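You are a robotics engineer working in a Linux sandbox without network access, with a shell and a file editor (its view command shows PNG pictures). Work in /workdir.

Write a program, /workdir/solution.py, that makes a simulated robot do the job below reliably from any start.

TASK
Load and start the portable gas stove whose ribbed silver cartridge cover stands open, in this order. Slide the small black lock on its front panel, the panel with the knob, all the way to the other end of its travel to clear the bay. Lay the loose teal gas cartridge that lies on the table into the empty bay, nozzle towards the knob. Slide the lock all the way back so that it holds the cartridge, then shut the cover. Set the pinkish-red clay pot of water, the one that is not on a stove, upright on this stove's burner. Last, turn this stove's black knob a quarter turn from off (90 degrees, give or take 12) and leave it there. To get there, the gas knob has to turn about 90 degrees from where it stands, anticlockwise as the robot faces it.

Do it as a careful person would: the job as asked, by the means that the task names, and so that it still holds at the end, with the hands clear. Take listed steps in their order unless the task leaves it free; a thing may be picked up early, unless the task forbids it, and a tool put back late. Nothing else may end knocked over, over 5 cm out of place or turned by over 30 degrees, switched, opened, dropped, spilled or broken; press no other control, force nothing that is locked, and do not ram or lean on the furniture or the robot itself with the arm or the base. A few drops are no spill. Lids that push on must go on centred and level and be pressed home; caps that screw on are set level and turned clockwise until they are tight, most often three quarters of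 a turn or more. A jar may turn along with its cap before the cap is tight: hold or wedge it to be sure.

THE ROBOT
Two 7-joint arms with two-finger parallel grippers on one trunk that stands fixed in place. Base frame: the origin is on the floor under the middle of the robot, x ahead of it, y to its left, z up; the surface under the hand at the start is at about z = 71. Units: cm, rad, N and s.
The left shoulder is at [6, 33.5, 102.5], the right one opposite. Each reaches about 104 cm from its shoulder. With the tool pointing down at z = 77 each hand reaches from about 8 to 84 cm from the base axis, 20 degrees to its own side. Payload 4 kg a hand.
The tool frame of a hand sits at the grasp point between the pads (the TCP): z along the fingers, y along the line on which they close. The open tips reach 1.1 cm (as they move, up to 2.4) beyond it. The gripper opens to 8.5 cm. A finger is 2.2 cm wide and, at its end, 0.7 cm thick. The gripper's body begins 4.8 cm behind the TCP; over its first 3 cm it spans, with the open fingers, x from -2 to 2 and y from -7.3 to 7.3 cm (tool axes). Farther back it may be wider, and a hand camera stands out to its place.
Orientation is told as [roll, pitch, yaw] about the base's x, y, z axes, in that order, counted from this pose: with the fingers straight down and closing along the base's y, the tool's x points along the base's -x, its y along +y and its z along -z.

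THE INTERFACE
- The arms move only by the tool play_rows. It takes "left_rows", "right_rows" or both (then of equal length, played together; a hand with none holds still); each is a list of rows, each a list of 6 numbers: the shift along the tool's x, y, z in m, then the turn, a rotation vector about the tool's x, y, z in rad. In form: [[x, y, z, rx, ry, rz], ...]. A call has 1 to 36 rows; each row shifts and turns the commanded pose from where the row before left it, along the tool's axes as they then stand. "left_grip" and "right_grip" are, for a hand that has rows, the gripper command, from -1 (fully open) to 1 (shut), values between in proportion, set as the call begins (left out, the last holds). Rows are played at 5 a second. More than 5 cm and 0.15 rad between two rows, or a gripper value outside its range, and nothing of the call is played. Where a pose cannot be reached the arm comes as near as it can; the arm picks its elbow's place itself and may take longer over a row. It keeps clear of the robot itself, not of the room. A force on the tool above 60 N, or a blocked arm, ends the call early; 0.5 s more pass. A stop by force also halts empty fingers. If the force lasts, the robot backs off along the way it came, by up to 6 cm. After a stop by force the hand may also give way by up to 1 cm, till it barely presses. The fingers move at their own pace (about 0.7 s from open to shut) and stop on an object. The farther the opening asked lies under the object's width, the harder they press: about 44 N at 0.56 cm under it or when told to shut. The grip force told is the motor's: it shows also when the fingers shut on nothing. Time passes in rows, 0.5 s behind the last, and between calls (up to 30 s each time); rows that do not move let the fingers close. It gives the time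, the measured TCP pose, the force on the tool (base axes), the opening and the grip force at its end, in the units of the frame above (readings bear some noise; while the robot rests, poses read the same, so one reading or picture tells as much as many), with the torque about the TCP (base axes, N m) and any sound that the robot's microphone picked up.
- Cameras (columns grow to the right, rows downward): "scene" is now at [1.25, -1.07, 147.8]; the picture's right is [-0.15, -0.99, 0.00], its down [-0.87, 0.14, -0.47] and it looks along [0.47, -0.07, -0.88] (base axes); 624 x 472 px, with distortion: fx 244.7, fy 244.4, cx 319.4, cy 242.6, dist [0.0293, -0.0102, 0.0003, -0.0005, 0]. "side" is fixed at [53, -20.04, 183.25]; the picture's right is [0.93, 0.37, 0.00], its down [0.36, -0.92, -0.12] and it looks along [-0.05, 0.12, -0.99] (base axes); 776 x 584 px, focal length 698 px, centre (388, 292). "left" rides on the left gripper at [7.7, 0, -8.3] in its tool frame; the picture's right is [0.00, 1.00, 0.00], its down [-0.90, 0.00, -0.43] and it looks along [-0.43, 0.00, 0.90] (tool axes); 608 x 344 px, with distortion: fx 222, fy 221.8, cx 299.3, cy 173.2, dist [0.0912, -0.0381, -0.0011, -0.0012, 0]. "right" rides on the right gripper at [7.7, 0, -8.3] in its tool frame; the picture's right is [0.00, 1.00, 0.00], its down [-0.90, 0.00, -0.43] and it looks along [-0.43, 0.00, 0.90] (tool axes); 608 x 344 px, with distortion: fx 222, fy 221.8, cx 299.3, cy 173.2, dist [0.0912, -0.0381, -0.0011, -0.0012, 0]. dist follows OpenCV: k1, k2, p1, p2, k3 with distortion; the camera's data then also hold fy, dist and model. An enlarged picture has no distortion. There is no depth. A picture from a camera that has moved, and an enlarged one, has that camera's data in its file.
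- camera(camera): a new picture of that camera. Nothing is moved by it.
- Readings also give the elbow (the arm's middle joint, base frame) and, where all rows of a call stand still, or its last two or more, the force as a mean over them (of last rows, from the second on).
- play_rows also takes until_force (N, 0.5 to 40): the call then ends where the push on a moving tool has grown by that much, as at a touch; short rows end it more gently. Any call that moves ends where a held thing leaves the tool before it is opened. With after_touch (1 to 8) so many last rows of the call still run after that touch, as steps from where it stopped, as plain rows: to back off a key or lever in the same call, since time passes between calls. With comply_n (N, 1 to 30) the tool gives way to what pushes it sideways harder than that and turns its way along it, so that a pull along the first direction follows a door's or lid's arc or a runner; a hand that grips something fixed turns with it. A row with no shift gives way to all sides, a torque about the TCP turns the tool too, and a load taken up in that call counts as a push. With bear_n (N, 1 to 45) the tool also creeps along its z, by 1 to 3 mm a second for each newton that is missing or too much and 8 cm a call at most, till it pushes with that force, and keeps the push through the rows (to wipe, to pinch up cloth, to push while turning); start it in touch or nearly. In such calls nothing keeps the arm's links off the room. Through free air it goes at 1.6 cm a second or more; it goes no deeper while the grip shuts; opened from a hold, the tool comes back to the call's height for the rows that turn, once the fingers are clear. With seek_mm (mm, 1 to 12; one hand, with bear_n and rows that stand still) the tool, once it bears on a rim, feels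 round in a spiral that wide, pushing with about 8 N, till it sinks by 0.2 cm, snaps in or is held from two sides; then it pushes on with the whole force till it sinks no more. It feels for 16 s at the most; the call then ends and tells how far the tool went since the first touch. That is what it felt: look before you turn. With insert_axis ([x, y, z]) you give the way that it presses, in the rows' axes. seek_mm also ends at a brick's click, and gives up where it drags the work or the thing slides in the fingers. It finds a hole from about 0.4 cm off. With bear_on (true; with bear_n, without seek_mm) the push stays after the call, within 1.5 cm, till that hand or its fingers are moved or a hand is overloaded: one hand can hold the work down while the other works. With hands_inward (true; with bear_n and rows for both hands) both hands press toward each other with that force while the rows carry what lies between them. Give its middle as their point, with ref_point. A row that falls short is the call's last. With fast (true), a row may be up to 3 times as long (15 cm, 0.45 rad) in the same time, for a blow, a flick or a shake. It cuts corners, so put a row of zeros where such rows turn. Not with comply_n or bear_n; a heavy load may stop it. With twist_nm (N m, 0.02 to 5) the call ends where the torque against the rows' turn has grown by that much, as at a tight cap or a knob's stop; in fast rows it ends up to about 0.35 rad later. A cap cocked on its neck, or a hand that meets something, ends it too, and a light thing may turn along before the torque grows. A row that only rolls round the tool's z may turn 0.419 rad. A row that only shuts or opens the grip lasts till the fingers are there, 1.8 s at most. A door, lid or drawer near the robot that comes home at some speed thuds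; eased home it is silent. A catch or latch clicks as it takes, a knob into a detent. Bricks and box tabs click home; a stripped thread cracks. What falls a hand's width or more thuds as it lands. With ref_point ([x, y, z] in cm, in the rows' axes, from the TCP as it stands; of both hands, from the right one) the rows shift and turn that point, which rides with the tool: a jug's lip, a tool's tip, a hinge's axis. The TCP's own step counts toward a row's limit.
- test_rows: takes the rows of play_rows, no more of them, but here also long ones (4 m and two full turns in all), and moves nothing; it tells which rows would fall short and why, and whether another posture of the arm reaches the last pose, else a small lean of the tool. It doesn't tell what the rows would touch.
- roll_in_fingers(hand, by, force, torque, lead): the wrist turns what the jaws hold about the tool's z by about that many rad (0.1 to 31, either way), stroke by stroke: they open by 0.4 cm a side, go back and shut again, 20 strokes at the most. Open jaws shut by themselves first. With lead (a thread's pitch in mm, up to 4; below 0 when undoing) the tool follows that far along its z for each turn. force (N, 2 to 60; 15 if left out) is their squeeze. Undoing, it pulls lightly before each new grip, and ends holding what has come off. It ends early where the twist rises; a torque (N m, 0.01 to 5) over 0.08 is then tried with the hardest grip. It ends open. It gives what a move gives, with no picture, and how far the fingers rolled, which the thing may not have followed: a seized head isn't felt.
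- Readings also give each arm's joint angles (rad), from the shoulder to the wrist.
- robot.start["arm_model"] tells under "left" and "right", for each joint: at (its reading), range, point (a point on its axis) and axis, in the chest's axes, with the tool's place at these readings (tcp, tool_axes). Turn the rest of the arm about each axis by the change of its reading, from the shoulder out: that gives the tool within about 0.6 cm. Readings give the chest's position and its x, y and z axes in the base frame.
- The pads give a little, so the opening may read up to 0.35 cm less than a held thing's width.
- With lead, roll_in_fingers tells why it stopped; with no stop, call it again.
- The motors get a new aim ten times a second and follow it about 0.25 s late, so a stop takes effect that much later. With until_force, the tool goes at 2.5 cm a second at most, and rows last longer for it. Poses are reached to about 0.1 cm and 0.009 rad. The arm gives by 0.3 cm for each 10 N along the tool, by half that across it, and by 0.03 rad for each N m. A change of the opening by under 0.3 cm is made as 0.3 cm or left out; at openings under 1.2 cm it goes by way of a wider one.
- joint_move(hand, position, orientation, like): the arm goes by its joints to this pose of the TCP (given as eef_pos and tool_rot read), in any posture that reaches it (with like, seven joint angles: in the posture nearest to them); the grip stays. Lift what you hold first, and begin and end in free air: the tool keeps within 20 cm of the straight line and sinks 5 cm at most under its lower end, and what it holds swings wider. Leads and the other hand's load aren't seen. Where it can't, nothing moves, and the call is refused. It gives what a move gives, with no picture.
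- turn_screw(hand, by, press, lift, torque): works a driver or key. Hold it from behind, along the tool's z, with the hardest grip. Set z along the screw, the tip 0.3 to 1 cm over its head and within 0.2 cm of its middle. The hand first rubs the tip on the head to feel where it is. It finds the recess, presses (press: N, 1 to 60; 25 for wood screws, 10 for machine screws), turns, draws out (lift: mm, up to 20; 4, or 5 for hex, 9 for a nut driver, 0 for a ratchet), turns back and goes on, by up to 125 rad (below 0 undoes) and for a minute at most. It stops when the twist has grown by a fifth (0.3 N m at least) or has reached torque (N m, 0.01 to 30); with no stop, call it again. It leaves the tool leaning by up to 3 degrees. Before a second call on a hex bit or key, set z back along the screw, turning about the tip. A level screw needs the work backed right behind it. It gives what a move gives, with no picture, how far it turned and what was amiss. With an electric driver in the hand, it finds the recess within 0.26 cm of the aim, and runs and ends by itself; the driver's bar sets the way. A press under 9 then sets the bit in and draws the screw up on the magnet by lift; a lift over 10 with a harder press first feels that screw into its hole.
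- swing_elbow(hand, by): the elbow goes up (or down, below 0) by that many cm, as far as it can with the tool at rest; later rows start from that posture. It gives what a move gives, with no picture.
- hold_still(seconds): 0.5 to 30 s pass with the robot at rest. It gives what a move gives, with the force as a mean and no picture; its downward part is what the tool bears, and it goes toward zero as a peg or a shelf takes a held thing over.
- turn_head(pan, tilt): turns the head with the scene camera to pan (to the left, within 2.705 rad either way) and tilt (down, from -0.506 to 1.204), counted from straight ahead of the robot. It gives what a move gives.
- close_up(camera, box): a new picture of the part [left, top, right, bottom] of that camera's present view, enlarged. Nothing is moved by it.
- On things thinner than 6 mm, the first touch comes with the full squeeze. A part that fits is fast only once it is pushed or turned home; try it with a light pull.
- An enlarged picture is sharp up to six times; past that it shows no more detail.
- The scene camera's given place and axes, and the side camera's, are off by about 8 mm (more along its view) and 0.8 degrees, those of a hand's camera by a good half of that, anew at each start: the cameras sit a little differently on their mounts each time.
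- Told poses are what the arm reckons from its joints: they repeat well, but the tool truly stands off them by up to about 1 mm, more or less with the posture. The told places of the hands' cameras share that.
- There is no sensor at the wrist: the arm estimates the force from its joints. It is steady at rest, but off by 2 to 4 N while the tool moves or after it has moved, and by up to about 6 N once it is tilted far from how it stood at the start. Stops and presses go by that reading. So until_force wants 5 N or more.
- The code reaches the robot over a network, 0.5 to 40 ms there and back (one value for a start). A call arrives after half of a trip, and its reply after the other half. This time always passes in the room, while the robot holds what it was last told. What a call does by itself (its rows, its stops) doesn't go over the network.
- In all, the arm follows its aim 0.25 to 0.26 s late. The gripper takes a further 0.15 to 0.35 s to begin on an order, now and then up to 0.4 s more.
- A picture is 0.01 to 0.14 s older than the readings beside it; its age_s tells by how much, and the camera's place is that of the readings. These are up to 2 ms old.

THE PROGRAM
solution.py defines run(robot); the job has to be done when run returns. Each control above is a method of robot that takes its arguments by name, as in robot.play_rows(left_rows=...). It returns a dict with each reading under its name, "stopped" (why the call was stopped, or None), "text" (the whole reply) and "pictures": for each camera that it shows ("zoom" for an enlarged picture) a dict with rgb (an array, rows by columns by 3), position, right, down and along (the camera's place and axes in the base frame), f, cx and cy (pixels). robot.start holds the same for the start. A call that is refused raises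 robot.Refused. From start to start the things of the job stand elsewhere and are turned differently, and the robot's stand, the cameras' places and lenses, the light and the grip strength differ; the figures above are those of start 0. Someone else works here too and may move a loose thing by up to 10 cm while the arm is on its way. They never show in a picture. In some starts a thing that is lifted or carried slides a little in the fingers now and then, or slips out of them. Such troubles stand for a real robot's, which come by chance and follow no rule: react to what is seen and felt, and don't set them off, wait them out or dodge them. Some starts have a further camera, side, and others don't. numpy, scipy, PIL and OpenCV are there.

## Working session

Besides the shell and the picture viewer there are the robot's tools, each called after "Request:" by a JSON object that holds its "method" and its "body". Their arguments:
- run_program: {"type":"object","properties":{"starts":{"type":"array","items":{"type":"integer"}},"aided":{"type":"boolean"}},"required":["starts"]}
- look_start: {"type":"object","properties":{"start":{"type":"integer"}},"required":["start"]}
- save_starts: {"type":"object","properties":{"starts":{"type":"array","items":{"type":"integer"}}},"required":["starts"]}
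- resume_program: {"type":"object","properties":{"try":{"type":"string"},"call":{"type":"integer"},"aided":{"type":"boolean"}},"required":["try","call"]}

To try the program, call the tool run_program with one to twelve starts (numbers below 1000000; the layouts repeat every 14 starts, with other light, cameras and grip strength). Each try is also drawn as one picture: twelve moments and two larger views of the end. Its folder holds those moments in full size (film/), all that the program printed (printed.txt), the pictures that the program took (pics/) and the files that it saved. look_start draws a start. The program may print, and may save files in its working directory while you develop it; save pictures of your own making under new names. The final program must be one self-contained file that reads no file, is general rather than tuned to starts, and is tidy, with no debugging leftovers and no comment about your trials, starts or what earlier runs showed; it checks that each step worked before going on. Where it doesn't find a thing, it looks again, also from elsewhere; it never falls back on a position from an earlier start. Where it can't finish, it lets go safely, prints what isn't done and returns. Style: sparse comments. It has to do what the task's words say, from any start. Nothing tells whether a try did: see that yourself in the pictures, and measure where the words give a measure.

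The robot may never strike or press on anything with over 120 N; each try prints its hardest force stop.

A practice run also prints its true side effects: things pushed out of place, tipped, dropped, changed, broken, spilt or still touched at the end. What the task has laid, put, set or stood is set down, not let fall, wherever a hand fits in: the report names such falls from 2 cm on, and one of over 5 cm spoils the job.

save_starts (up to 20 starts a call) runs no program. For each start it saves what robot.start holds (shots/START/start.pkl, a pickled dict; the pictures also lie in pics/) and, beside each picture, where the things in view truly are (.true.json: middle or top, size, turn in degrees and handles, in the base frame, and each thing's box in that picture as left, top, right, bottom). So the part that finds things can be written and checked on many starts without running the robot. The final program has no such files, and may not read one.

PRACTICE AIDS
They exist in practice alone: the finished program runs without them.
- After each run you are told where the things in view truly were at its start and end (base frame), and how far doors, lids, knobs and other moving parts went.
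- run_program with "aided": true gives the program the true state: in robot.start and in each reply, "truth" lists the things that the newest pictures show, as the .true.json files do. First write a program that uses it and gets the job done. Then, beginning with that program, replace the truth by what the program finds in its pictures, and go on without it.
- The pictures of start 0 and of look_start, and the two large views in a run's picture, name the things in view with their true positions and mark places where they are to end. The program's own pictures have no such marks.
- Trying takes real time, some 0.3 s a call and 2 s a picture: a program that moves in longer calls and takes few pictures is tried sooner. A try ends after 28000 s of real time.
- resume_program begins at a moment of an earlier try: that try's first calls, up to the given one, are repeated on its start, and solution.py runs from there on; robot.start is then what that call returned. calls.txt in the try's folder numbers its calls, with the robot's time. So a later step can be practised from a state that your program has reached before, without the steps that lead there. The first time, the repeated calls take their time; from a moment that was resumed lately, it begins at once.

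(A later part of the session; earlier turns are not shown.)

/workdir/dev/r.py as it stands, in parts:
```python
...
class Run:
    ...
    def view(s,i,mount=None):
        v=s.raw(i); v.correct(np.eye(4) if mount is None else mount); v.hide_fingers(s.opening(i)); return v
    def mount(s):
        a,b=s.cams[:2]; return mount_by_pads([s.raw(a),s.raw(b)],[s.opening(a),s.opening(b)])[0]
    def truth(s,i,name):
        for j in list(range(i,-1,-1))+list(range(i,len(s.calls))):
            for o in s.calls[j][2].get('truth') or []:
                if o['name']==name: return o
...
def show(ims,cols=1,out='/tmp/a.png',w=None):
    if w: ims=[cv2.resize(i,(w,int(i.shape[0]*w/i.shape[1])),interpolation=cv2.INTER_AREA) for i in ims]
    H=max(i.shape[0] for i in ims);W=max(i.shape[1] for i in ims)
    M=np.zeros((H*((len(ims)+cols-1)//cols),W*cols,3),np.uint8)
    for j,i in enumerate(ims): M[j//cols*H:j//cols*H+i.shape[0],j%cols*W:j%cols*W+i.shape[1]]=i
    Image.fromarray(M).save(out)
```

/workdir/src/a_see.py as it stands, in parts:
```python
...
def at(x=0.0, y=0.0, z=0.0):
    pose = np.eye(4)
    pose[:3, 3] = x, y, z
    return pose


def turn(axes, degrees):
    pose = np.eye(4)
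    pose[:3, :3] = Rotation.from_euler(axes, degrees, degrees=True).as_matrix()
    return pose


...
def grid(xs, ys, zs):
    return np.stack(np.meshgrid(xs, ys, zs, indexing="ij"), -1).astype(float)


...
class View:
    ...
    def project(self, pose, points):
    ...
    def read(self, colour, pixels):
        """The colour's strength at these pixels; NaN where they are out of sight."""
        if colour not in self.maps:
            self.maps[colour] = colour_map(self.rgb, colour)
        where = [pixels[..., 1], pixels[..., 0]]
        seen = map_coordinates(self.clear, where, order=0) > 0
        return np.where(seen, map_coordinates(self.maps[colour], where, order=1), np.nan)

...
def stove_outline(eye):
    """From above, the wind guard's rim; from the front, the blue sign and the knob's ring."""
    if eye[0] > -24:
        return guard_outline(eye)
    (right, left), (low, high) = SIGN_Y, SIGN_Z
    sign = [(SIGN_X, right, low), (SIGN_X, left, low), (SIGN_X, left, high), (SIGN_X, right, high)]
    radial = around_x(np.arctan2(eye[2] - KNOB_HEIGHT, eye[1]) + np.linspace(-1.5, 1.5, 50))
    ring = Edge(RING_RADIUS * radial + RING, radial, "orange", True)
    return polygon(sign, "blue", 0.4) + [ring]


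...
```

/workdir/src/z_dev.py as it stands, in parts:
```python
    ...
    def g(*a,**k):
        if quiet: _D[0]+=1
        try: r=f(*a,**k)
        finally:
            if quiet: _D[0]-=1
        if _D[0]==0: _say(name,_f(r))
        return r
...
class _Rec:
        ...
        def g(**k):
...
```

```bash
cd /workdir; cat > /tmp/x.py <<'E'
exec(open('/workdir/dev/r.py').read())
ims=[]
for tag in ('013_start0','015_start1','015_start3','015_start4','015_start5','014_start2'):
    r=Run(tag); m=r.mount(); g=r.truth(0,'wind guard')['centre']; S=at(g[0],g[1],71)@turn('z',4.5)@at(y=-17.2)
    L=open(r.dir+'/log.txt').read().split('\n'); k=[int(l.split('#')[1].split()[0]) for l in L if 'measure_stove True' in l][0]
    for c in [c for c in r.cams[2:] if c<=k][-3:-1]:
        v=r.view(c,m)
        P=grid([-12.86],np.arange(-5,31,1/16),np.arange(8,-1,-1/16))[0].transpose(1,0,2)[:,::-1]
        px=v.project(S,P).astype(np.float32); w=cv2.remap(v.rgb,px[...,0],px[...,1],cv2.INTER_CUBIC); w=(255*(w/255)**.7).astype(np.uint8)
        for z in (1.86,2.85,4.62): w[int((8-z)*16),::8]=(255,255,0)
        ims.append(w)
show(ims,2)
E
python /tmp/x.py
```

```text
(no output)
```

View /tmp/a.png

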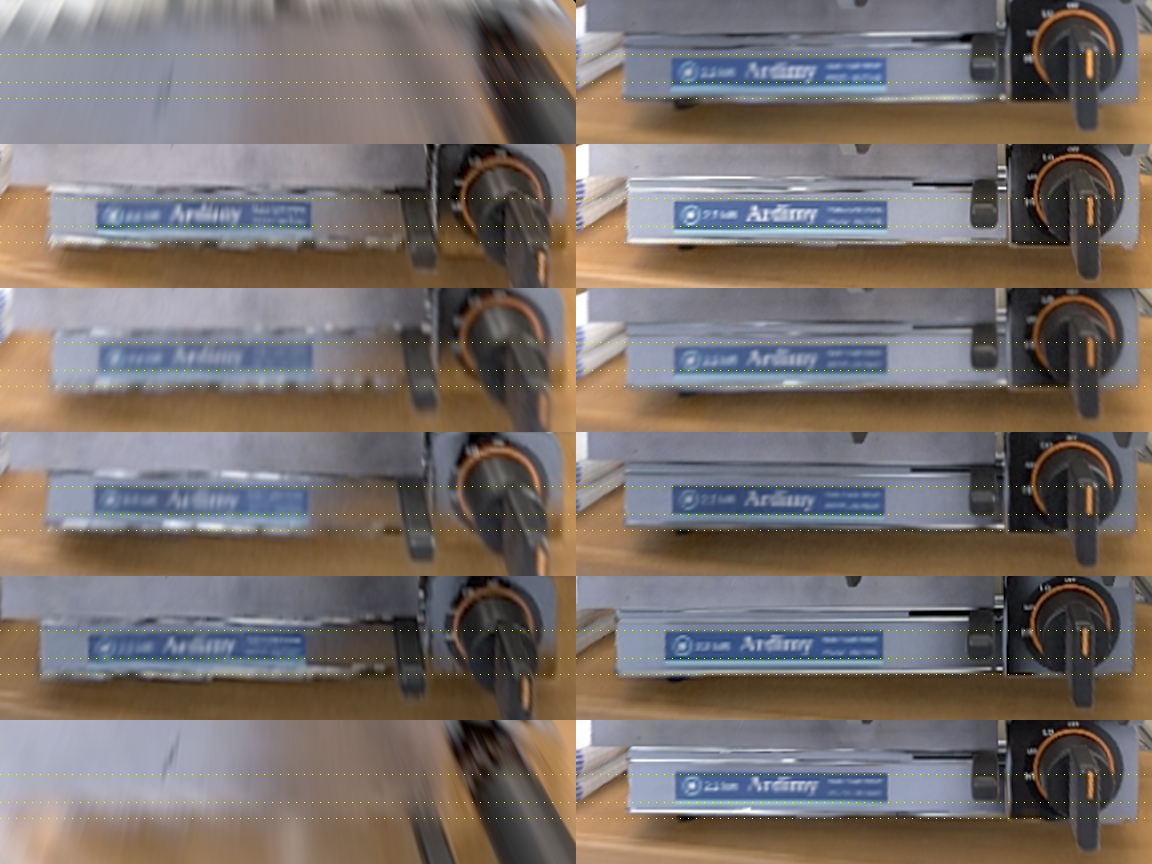

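```bash
cd /workdir; sed -i 's/polygon(sign, "blue", 0.4) + \[ring\]/polygon(sign, "blue", 0.3)[1:] + [ring]/' src/a_see.py; python dev/cal_stove.py 013_start0 014_start2 015_start1 015_start3 015_start4 015_start5 | head -11
```

```text
0.5844692262919159
0.4955837164787002
0.4327829984076065
0.378836345151691
{'GX1': 13.0, 'GY0': 4.86, 'GY1': 29.67, 'GT': 13.28, 'SX': -12.78, 'SY0': 11.66, 'SY1': 25.1, 'SZ0': 2.85, 'SZ1': 4.48, 'RX': -13.12, 'RY': 0.02, 'RZ': 5.13, 'RR': 2.34, 'LR': 3.3, 'L0': -6.91, 'L1': 4.35, 'px': 0.02, 'py': -0.01, 'pz': 0.04}
[[-0.26 -0.57  0.03]
 [ 0.02 -0.04  0.05]
 [-0.41 -0.27 -0.18]
 [-0.73 -0.03  0.1 ]
 [ 0.21 -0.14 -0.42]
 [ 0.41 -0.01  0.42]]
```

```bash
cd /workdir; cat build.sh; wc -l src/*; cat src/a_see.py
```

```text
cd /workdir
if [ "$1" = final ]; then cat src/a_see.py src/b_act.py > solution.py; else cat src/a_see.py src/b_act.py src/z_dev.py > solution.py; fi
python -c "import solution" && wc -l solution.py
  424 src/a_see.py
  524 src/b_act.py
   55 src/z_dev.py
 1003 total
"""Load and light a portable gas stove with the right arm.

Lengths are in cm, angles in degrees, poses are 4x4 matrices.
Stove frame: origin on the table under the bay's centre line, level with the burner;
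x from the front panel to the back, y from the bay to the burner, z up.
Cartridge frame: origin at its middle, x toward the nozzle.
Pot frame: origin under its foot, x through its ears.
"""
from collections import namedtuple

import cv2
import numpy as np
from numpy.linalg import inv, norm
from scipy.ndimage import gaussian_filter1d, map_coordinates
from scipy.optimize import least_squares
from scipy.spatial.transform import Rotation

TABLE_ABOUT = 71.0
GUARD_X, GUARD_Y, GUARD_TOP = (-12.85, 12.8), (4.9, 29.5), 13.37
SIGN_X, SIGN_Y, SIGN_Z = -12.9, (11.65, 25.0), (2.85, 4.6)
RING, RING_RADIUS = (-13.05, 0.04, 5.13), 2.36
BURNER = (0.0, 17.2, 9.9)
BAY_MIDDLE = (1.06, 0.0, 5.15)
LOCK_HOLDING, LOCK_CLEAR = 5.45, 9.65
HINGE = (1.0, -4.17, 4.2)
COVER_TOP = 8.9
KNOB_HEIGHT, KNOB_FACE, KNOB_LENGTH = 5.13, -15.9, 4.6
CARTRIDGE_RADIUS, CARTRIDGE_HALF = 3.2, 10.15
LABEL_RADIUS, LABEL_ENDS = 3.29, (-7.0, 4.35)
POT_RADIUS, POT_RIM, EAR_REACH, EAR_HALF_ANGLE = 10.1, 7.0, 1.06, 26.5
POT_BELLY = [(7.5, 0.6), (8.3, 1.7), (9.05, 3.0), (9.6, 4.3)]
POT_LIP = [(10.14, 6.4), (10.08, 7.0)]
WIDE_OPEN = 8.52


# ---------------------------------------------------------------- poses

def at(x=0.0, y=0.0, z=0.0):
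    pose = np.eye(4)
    pose[:3, 3] = x, y, z
    return pose


def turn(axes, degrees):
    pose = np.eye(4)
    pose[:3, :3] = Rotation.from_euler(axes, degrees, degrees=True).as_matrix()
    return pose


def nudge(change):
    pose = at(*change[:3])
    pose[:3, :3] = cv2.Rodrigues(np.radians(change[3:]))[0]
    return pose


def moved(pose, points):
    return np.asarray(points, float) @ pose[:3, :3].T + pose[:3, 3]


def distance(a, b):
    return norm(a[:3, 3] - b[:3, 3])


def angle_between(a, b):
    return np.degrees(Rotation.from_matrix(a[:3, :3].T @ b[:3, :3]).magnitude())


def heading(direction):
    return np.degrees(np.arctan2(direction[1], direction[0]))


def grid(xs, ys, zs):
    return np.stack(np.meshgrid(xs, ys, zs, indexing="ij"), -1).astype(float)


def fingertip(opening):
    """How far the tips reach beyond the TCP; the fingers swing on 5.7 cm links."""
    return np.sqrt(5.715 ** 2 - (opening / 2 - 0.5) ** 2) - 3.2


DOWN = turn("y", 180)
PAD_SIDE = at(1.1) @ turn("xz", [90, 90])


# ---------------------------------------------------------------- pictures

def colour_map(rgb, name):
    """About 1 where the picture has the named colour and 0 where it has not."""
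    r, g, b = np.moveaxis(rgb.astype(np.float32), -1, 0)
    total = r + g + b + 40
    usual = np.median(total)
    if name == "dark":
        return 1.5 - total / (0.5 * usual)
    if name == "grey":
        return (b - 0.5 * r) / (0.12 * usual)
    if name == "orange":
        return (r - b) / (0.2 * usual)
    if name == "blue":
        return ((b - r) / total - 0.08) / 0.15
    if name == "flame":
        return (b - r) / (0.25 * usual)
    if name == "teal":
        teal = (np.minimum(g, b) - r) / total / 0.15
        return cv2.morphologyEx(teal, cv2.MORPH_CLOSE, np.ones((5, 5)))
    return (np.minimum(r - g, 0.5 * (r - g) + 2 * (b - g)) / total - 0.02) / 0.1


class View:
    def __init__(self, picture, tool=None):
        self.rgb, self.tool = picture["rgb"], tool
        self.pose = at(*picture["position"])
        axes = np.column_stack([picture[key] for key in ("right", "down", "along")])
        self.pose[:3, :3] = Rotation.from_matrix(axes).as_matrix()
        self.focal = np.array([picture["f"], picture.get("fy", picture["f"])])
        self.centre = np.array([picture["cx"], picture["cy"]]) - 0.5
        self.lens = picture.get("dist", np.zeros(5))
        self.clear = np.zeros(self.rgb.shape[:2], np.uint8)
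        self.clear[3:-3, 3:-3] = 1
        self.maps = {}

    def project(self, pose, points):
        local = moved(inv(self.pose) @ pose, points)
        x, y = np.moveaxis(local[..., :2] / np.maximum(local[..., 2:], 0.1), -1, 0).clip(-9, 9)
        k1, k2, p1, p2, k3 = self.lens
        r2 = np.minimum(x * x + y * y, 2.8)
        gain = 1 + r2 * (k1 + r2 * (k2 + r2 * k3))
        bent = [x * gain + 2 * p1 * x * y + p2 * (r2 + 2 * x * x),
                y * gain + 2 * p2 * x * y + p1 * (r2 + 2 * y * y)]
        return np.stack(bent, -1) * self.focal + self.centre

    def correct(self, mount):
        self.pose = self.tool @ mount @ inv(self.tool) @ self.pose

    def hide_fingers(self, opening):
        half, tip = opening / 2, fingertip(opening)
        pad = [(half, tip), (half + 1.4, tip - 0.6), (half + 1.5, tip - 4.5), (half, tip - 4.5)]
        links = [(half - 0.2, tip - 4), (half + 3, tip - 4.2), (7.3, -6), (0, -6)]
        for side in (-1, 1):
            for outline, depth in ((pad, 1.3), (links, 2.0)):
                corners = [(x, side * y, z) for y, z in outline for x in (-depth, depth)]
                hull = cv2.convexHull(np.int32(self.project(self.tool, corners)))
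                cv2.fillConvexPoly(self.clear, hull, 0)
        self.clear = cv2.erode(self.clear, np.ones((5, 5), np.uint8))

    def read(self, colour, pixels):
        """The colour's strength at these pixels; NaN where they are out of sight."""
        if colour not in self.maps:
            self.maps[colour] = colour_map(self.rgb, colour)
        where = [pixels[..., 1], pixels[..., 0]]
        seen = map_coordinates(self.clear, where, order=0) > 0
        return np.where(seen, map_coordinates(self.maps[colour], where, order=1), np.nan)

    def sample(self, colour, pose, points):
        return self.read(colour, self.project(pose, points))


# ---------------------------------------------------------------- outlines

# The colour lies inside the edge, or along it where the edge is a thin stripe.
Edge = namedtuple("Edge", "points outward colour stripe", defaults=[False])


def polygon(corners, colour, spacing):
    corners = np.array(corners, float)
    edges = []
    for a, b in zip(corners, np.roll(corners, -1, 0)):
        count = max(2, round(norm(b - a) / spacing))
        points = np.linspace(a, b, count + 2)[1:-1]
        outward = (a + b) / 2 - corners.mean(0)
        edges.append(Edge(points, np.tile(outward / norm(outward), (count, 1)), colour))
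    return edges


def around_x(angles):
    return np.column_stack([0 * angles, np.cos(angles), np.sin(angles)])


def around_z(degrees):
    return np.roll(around_x(np.radians(degrees)), -1, 1)


def pad_outline(opening):
    """The grey side faces of both pads, in the frame PAD_SIDE."""
    inner, outer = opening / 2 + 0.19, opening / 2 + 0.72
    base, tip = fingertip(opening) - 3.76, fingertip(opening) - 0.3
    corners = np.array([(inner, base, 0), (outer, base, 0), (outer, tip, 0), (inner, tip, 0)])
    return [edge for side in (-1, 1) for edge in polygon(corners * [side, 1, 1], "grey", 0.2)]


def guard_outline(eye):
    """The wind guard's rim, where the eye sees the black inside of its walls."""
    (front, rear), (right, left) = GUARD_X, GUARD_Y
    corners = [(front, right), (rear, right), (rear, left), (front, left)]
    edges = polygon([(x, y, GUARD_TOP) for x, y in corners], "dark", 0.6)
    return [edge for edge in edges if (edge.points[0] - eye) @ edge.outward[0] > 2]


def stove_outline(eye):
    """From above, the wind guard's rim; from the front, the blue sign and the knob's ring."""
    if eye[0] > -24:
        return guard_outline(eye)
    (right, left), (low, high) = SIGN_Y, SIGN_Z
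    sign = [(SIGN_X, right, low), (SIGN_X, left, low), (SIGN_X, left, high), (SIGN_X, right, high)]
    radial = around_x(np.arctan2(eye[2] - KNOB_HEIGHT, eye[1]) + np.linspace(-1.5, 1.5, 50))
    ring = Edge(RING_RADIUS * radial + RING, radial, "orange", True)
    return polygon(sign, "blue", 0.3)[1:] + [ring]


def label_outline(eye):
    """The cartridge's teal label: both flanks and the halves of its ends that face the eye."""
    facing = np.arctan2(eye[2], eye[1])
    half = np.arccos(min(0.9, LABEL_RADIUS / norm(eye[1:])))
    along = np.linspace(*LABEL_ENDS, 32)[1:-1, None] * [1, 0, 0]
    edges = [Edge(along + LABEL_RADIUS * radial, np.tile(radial, (30, 1)), "teal")
             for radial in around_x(facing + np.array([-half, half]))]
    arc = LABEL_RADIUS * around_x(facing + np.linspace(-0.8, 0.8, 20) * half)
    for end in LABEL_ENDS:
        edges.append(Edge(arc + (end, 0, 0), np.tile([np.sign(end), 0, 0], (20, 1)), "teal"))
    return edges


def pot_outline(eye):
    """In each direction round the pot's middle, the point of it that stands out farthest."""
    angles = np.arange(0.0, 360.0)
    off_ear = ((angles + 90) % 180 - 90) / EAR_HALF_ANGLE
    ears = EAR_REACH * np.maximum(1 - off_ear ** 2, 0)[:, None] ** 0.7
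    rings = [around_z(angles) * radius + (0, 0, z) for radius, z in POT_BELLY]
    rings += [around_z(angles) * (radius + ears) + (0, 0, z) for radius, z in POT_LIP]
    points, middle = np.vstack(rings), np.array([0, 0, 4.0])
    rays = (points - eye) / norm(points - eye, axis=1, keepdims=True)
    side = np.cross(middle - eye, (0, 0, 1))
    up = np.cross(side, middle - eye) / norm(middle - eye)
    sectors = np.degrees(np.arctan2(rays @ up, rays @ side)) // 3
    order = np.lexsort((rays @ (middle - eye), sectors))
    points = points[order[np.unique(sectors[order], return_index=True)[1]]]
    return [Edge(points, (points - middle) / POT_RADIUS, "red")]


def cover_outline(eye):
    """The red patches on the shut cover."""
    patches = [((-6.7, -4.1), (-1.4, 3.5)), ((3.5, 6.5), (-1.4, -0.2)), ((7.1, 10.6), (1.4, 3.5))]
    return [edge for (x0, x1), (y0, y1) in patches for edge in polygon(
        [(x, y, COVER_TOP) for x, y in ((x0, y0), (x1, y0), (x1, y1), (x0, y1))], "orange", 0.3)]


def mark_outline(eye):
    points = np.linspace((KNOB_FACE, 0, 0.8), (KNOB_FACE, 0, 1.8), 12)
    return [Edge(points, np.tile([0, 1, 0], (12, 1)), "orange", True)]


# ---------------------------------------------------------------- matching

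def search(view, edges, frames, span, step, gap):
    """Slides a flat outline over each frame's xy plane; gives the best contrast and its pose."""
    points = np.vstack([edge.points for edge in edges])
    outward = np.vstack([edge.outward for edge in edges])
    middle = points.mean(0)
    size = int(np.abs(points - middle).max() / step + gap / step) + 2
    kernel = np.zeros((2 * size + 1, 2 * size + 1), np.float32)
    for sign in (1, -1):
        cells = np.rint((points - middle - sign * gap * outward)[:, :2] / step).astype(int) + size
        np.add.at(kernel, tuple(cells.T), sign / len(points))
    ticks = step * np.arange(-int(span / step) - size, int(span / step) + size + 1)
    plane = grid(ticks, ticks, [0])[:, :, 0]
    best = (0.0, frames[0])
    for frame in frames:
        flat = np.nan_to_num(view.sample(edges[0].colour, frame, plane + middle)).clip(0, 1)
        score = cv2.filter2D(cv2.blur(flat, (3, 3)), -1, kernel)[size:-size, size:-size]
        i, j = np.unravel_index(score.argmax(), score.shape)
        if score[i, j] > best[0]:
            best = (score[i, j], frame @ at(ticks[i + size], ticks[j + size]))
    return best


def snap(view, pose, edge, reach):
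    """Looks across an edge for its place in the picture: pixels, normals, found, in sight."""
    pixels = view.project(pose, edge.points)
    along = np.gradient(pixels, axis=0)
    along /= norm(along, axis=1, keepdims=True) + 1e-9
    across = along[:, ::-1] * [1, -1]
    outward = view.project(pose, edge.points + 0.1 * edge.outward) - pixels
    across *= np.sign((across * outward).sum(1, keepdims=True))
    margin = 24 if edge.stripe else 12
    offsets = np.arange(-4 * reach - margin, 4 * reach + margin + 1) / 4
    scan = pixels[:, None] + offsets[:, None] * across[:, None]
    profile = np.mean([view.read(edge.colour, scan + k * along[:, None]) for k in (-1, 0, 1)], 0)
    if edge.stripe:
        strength = -130 * gaussian_filter1d(profile, 8, order=2, truncate=3, mode="nearest")
    else:
        strength = -12 * gaussian_filter1d(profile, 4, order=1, truncate=3, mode="nearest")
    strength, offsets = strength[:, margin:-margin], offsets[margin:-margin]
    in_sight = np.isfinite(strength[:, len(offsets) // 2])
    strength = np.nan_to_num(strength) * (1 - 0.4 * (offsets / reach) ** 2)
    peak = strength.argmax(1)
    found = in_sight & (strength.max(1) > 0.12) & (np.abs(offsets[peak]) < reach)
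    return pixels + offsets[peak, None] * across, across, found, in_sight


def fit(sightings, place, spread, reaches=(8, 5, 3, 3)):
    """Adjusts the numbers that place(numbers, view) turns into a pose till the outlines match.

    sightings are (view, outline) pairs; spread tells how far from zero each number may lie.
    Gives the numbers and the share of the outline in sight that matches in the worst view.
    """
    def misses(scaled):
        return [((view.project(place(scaled * spread, view), points) - pixels) * across).sum(1)
                for view, points, pixels, across in matches]

    def costs(scaled):
        return np.r_[reach / 4 * np.arctan(np.concatenate(misses(scaled)) * 4 / reach), scaled]

    scaled = np.zeros(len(spread))
    for reach in reaches:
        matches, in_sight = [], []
        for view, outline in sightings:
            pose = place(scaled * spread, view)
            snaps = [(edge.points, *snap(view, pose, edge, reach))
                     for edge in outline((inv(pose) @ view.pose)[:3, 3])]
            points, pixels, across, found, seen = map(np.concatenate, zip(*snaps))
            matches.append((view, points[found], pixels[found], across[found]))
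            in_sight.append(max(seen.sum(), 20))
        scaled = least_squares(costs, scaled).x
    matching = [np.sum(np.abs(miss) < 1.5) for miss in misses(scaled)]
    return scaled * spread, min(np.divide(matching, in_sight))


def fit_pose(sightings, guess, spread, **options):
    change, support = fit(sightings, lambda change, view: guess @ nudge(change), spread, **options)
    return guess @ nudge(change), support


def mount_by_pads(views, openings):
    """The hand camera's correction, in the tool frame, that lays the pads on their pictures."""
    tool = views[0].tool
    planes = [tool @ PAD_SIDE @ at(z=depth) for depth in np.arange(-1.8, 1.9, 0.1)]
    _, guess = search(views[0], pad_outline(openings[0]), planes, 2.2, 0.05, 0.13)
    sightings = [(view, lambda eye, opening=opening: pad_outline(opening))
                 for view, opening in zip(views, openings)]
    pads, support = fit_pose(sightings, guess, [1, 1, 1, 0.1, 0.1, 0.1], reaches=(4, 3, 2))
    return PAD_SIDE @ inv(pads) @ tool, support


def fit_stove_and_mount(views, guess):
    """The pads leave the camera's turn about them open; views of the level stove settle it."""
    def twist(change):
        return at(1.1) @ nudge([0, 0, 0, *change[4:]]) @ at(-1.1)

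    def stove(change):
        return guess @ at(*change[:3]) @ turn("z", change[3])

    change, support = fit([(view, stove_outline) for view in views],
                          lambda change, view: view.tool @ inv(view.tool @ twist(change)) @ stove(change),
                          [1, 1, 1, 2, 0.2, 0.2, 0.2])
    return stove(change), twist(change), support


def spot_stove(view, near, span, yaws, eye=BURNER):
    frames = [near @ at(y=BURNER[1]) @ turn("z", yaw) @ at(y=-BURNER[1]) for yaw in yaws]
    contrast, pose = search(view, guard_outline(eye), frames, span, 0.5, 0.9)
    return pose if contrast > 0.4 else None


def spot_cartridge(view, near, span):
    flat = [(LABEL_ENDS[0], -3.2, 0), (LABEL_ENDS[1], -3.2, 0),
            (LABEL_ENDS[1], 3.2, 0), (LABEL_ENDS[0], 3.2, 0)]
    frames = [at(*near) @ turn("z", yaw) for yaw in range(0, 180, 6)]
    contrast, pose = search(view, polygon(flat, "teal", 0.4), frames, span, 0.4, 0.9)
    if contrast < 0.35:
        return None
    nose = grid(np.linspace(8.3, 9.4, 6), [-0.4, 0, 0.4], [0])
    ways = [pose, pose @ at(sum(LABEL_ENDS)) @ turn("z", 180)]
    return min(ways, key=lambda way: np.nan_to_num(view.sample("orange", way, nose), nan=1).mean())


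def spot_pot(view, near, span):
    radial = around_z(np.arange(0, 360, 3))
    rim = Edge(POT_RADIUS * radial + (0, 0, POT_RIM), radial, "red")
    contrast, pose = search(view, [rim], [at(*near)], span, 0.4, 1.2)
    return pose if contrast > 0.55 else None


def cover_frame(stove, angle):
    return stove @ at(*HINGE) @ turn("x", angle) @ inv(at(*HINGE))


def knob_frame(stove, angle):
    return stove @ at(z=KNOB_HEIGHT) @ turn("x", -angle)


def lock_place(view, stove):
    """Where along the panel the lock's black tab stands out against the table, or None."""
    places = np.arange(LOCK_HOLDING - 0.6, LOCK_CLEAR + 0.6, 0.05)
    across = np.arange(-1.2, 1.21, 0.1)
    weights = np.where(np.abs(across) < 0.75, 1 / 15, -1 / 10)
    strip = grid([-14.7, -14.45, -14.2], across, [6.0])[:, :, 0]
    contrast = np.nan_to_num([view.sample("dark", stove @ at(y=y), strip).mean(0) @ weights
                              for y in places])
    return places[contrast.argmax()] if contrast.max() > 0.15 else None


def cover_angle(view, stove):
    """How far a nearly shut cover stands open, or None."""
    (angle,), support = fit([(view, cover_outline)], lambda x, view: cover_frame(stove, x[0]), [5])
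    return angle if support > 0.5 else None


def knob_angle(view, stove):
    """The turn of the knob's orange mark from off, or None."""
    def contrast(angle):
        strip = grid([KNOB_FACE], [-0.4, 0, 0.4], np.linspace(0.8, 1.8, 8))[0]
        left, middle, right = view.sample("orange", knob_frame(stove, angle), strip)
        return np.nan_to_num(middle - np.maximum(left, right)).mean()

    guess = max(range(-8, 110, 2), key=contrast)
    change, support = fit([(view, mark_outline)],
                          lambda x, view: knob_frame(stove, guess + x[0]) @ at(y=x[1]),
                          [10, 0.2], reaches=(4, 3))
    return guess + change[0] if contrast(guess) > 0.15 and support > 0.45 else None


def flame_seen(view, stove):
    radial = around_z(np.arange(0, 360, 2))
    ring = [radial * radius + (0, BURNER[1], z) for radius in (3.5, 4, 4.5, 5) for z in (7.5, 8.2, 8.9)]
    return np.sum(view.sample("flame", stove, ring) > 0.5)
```

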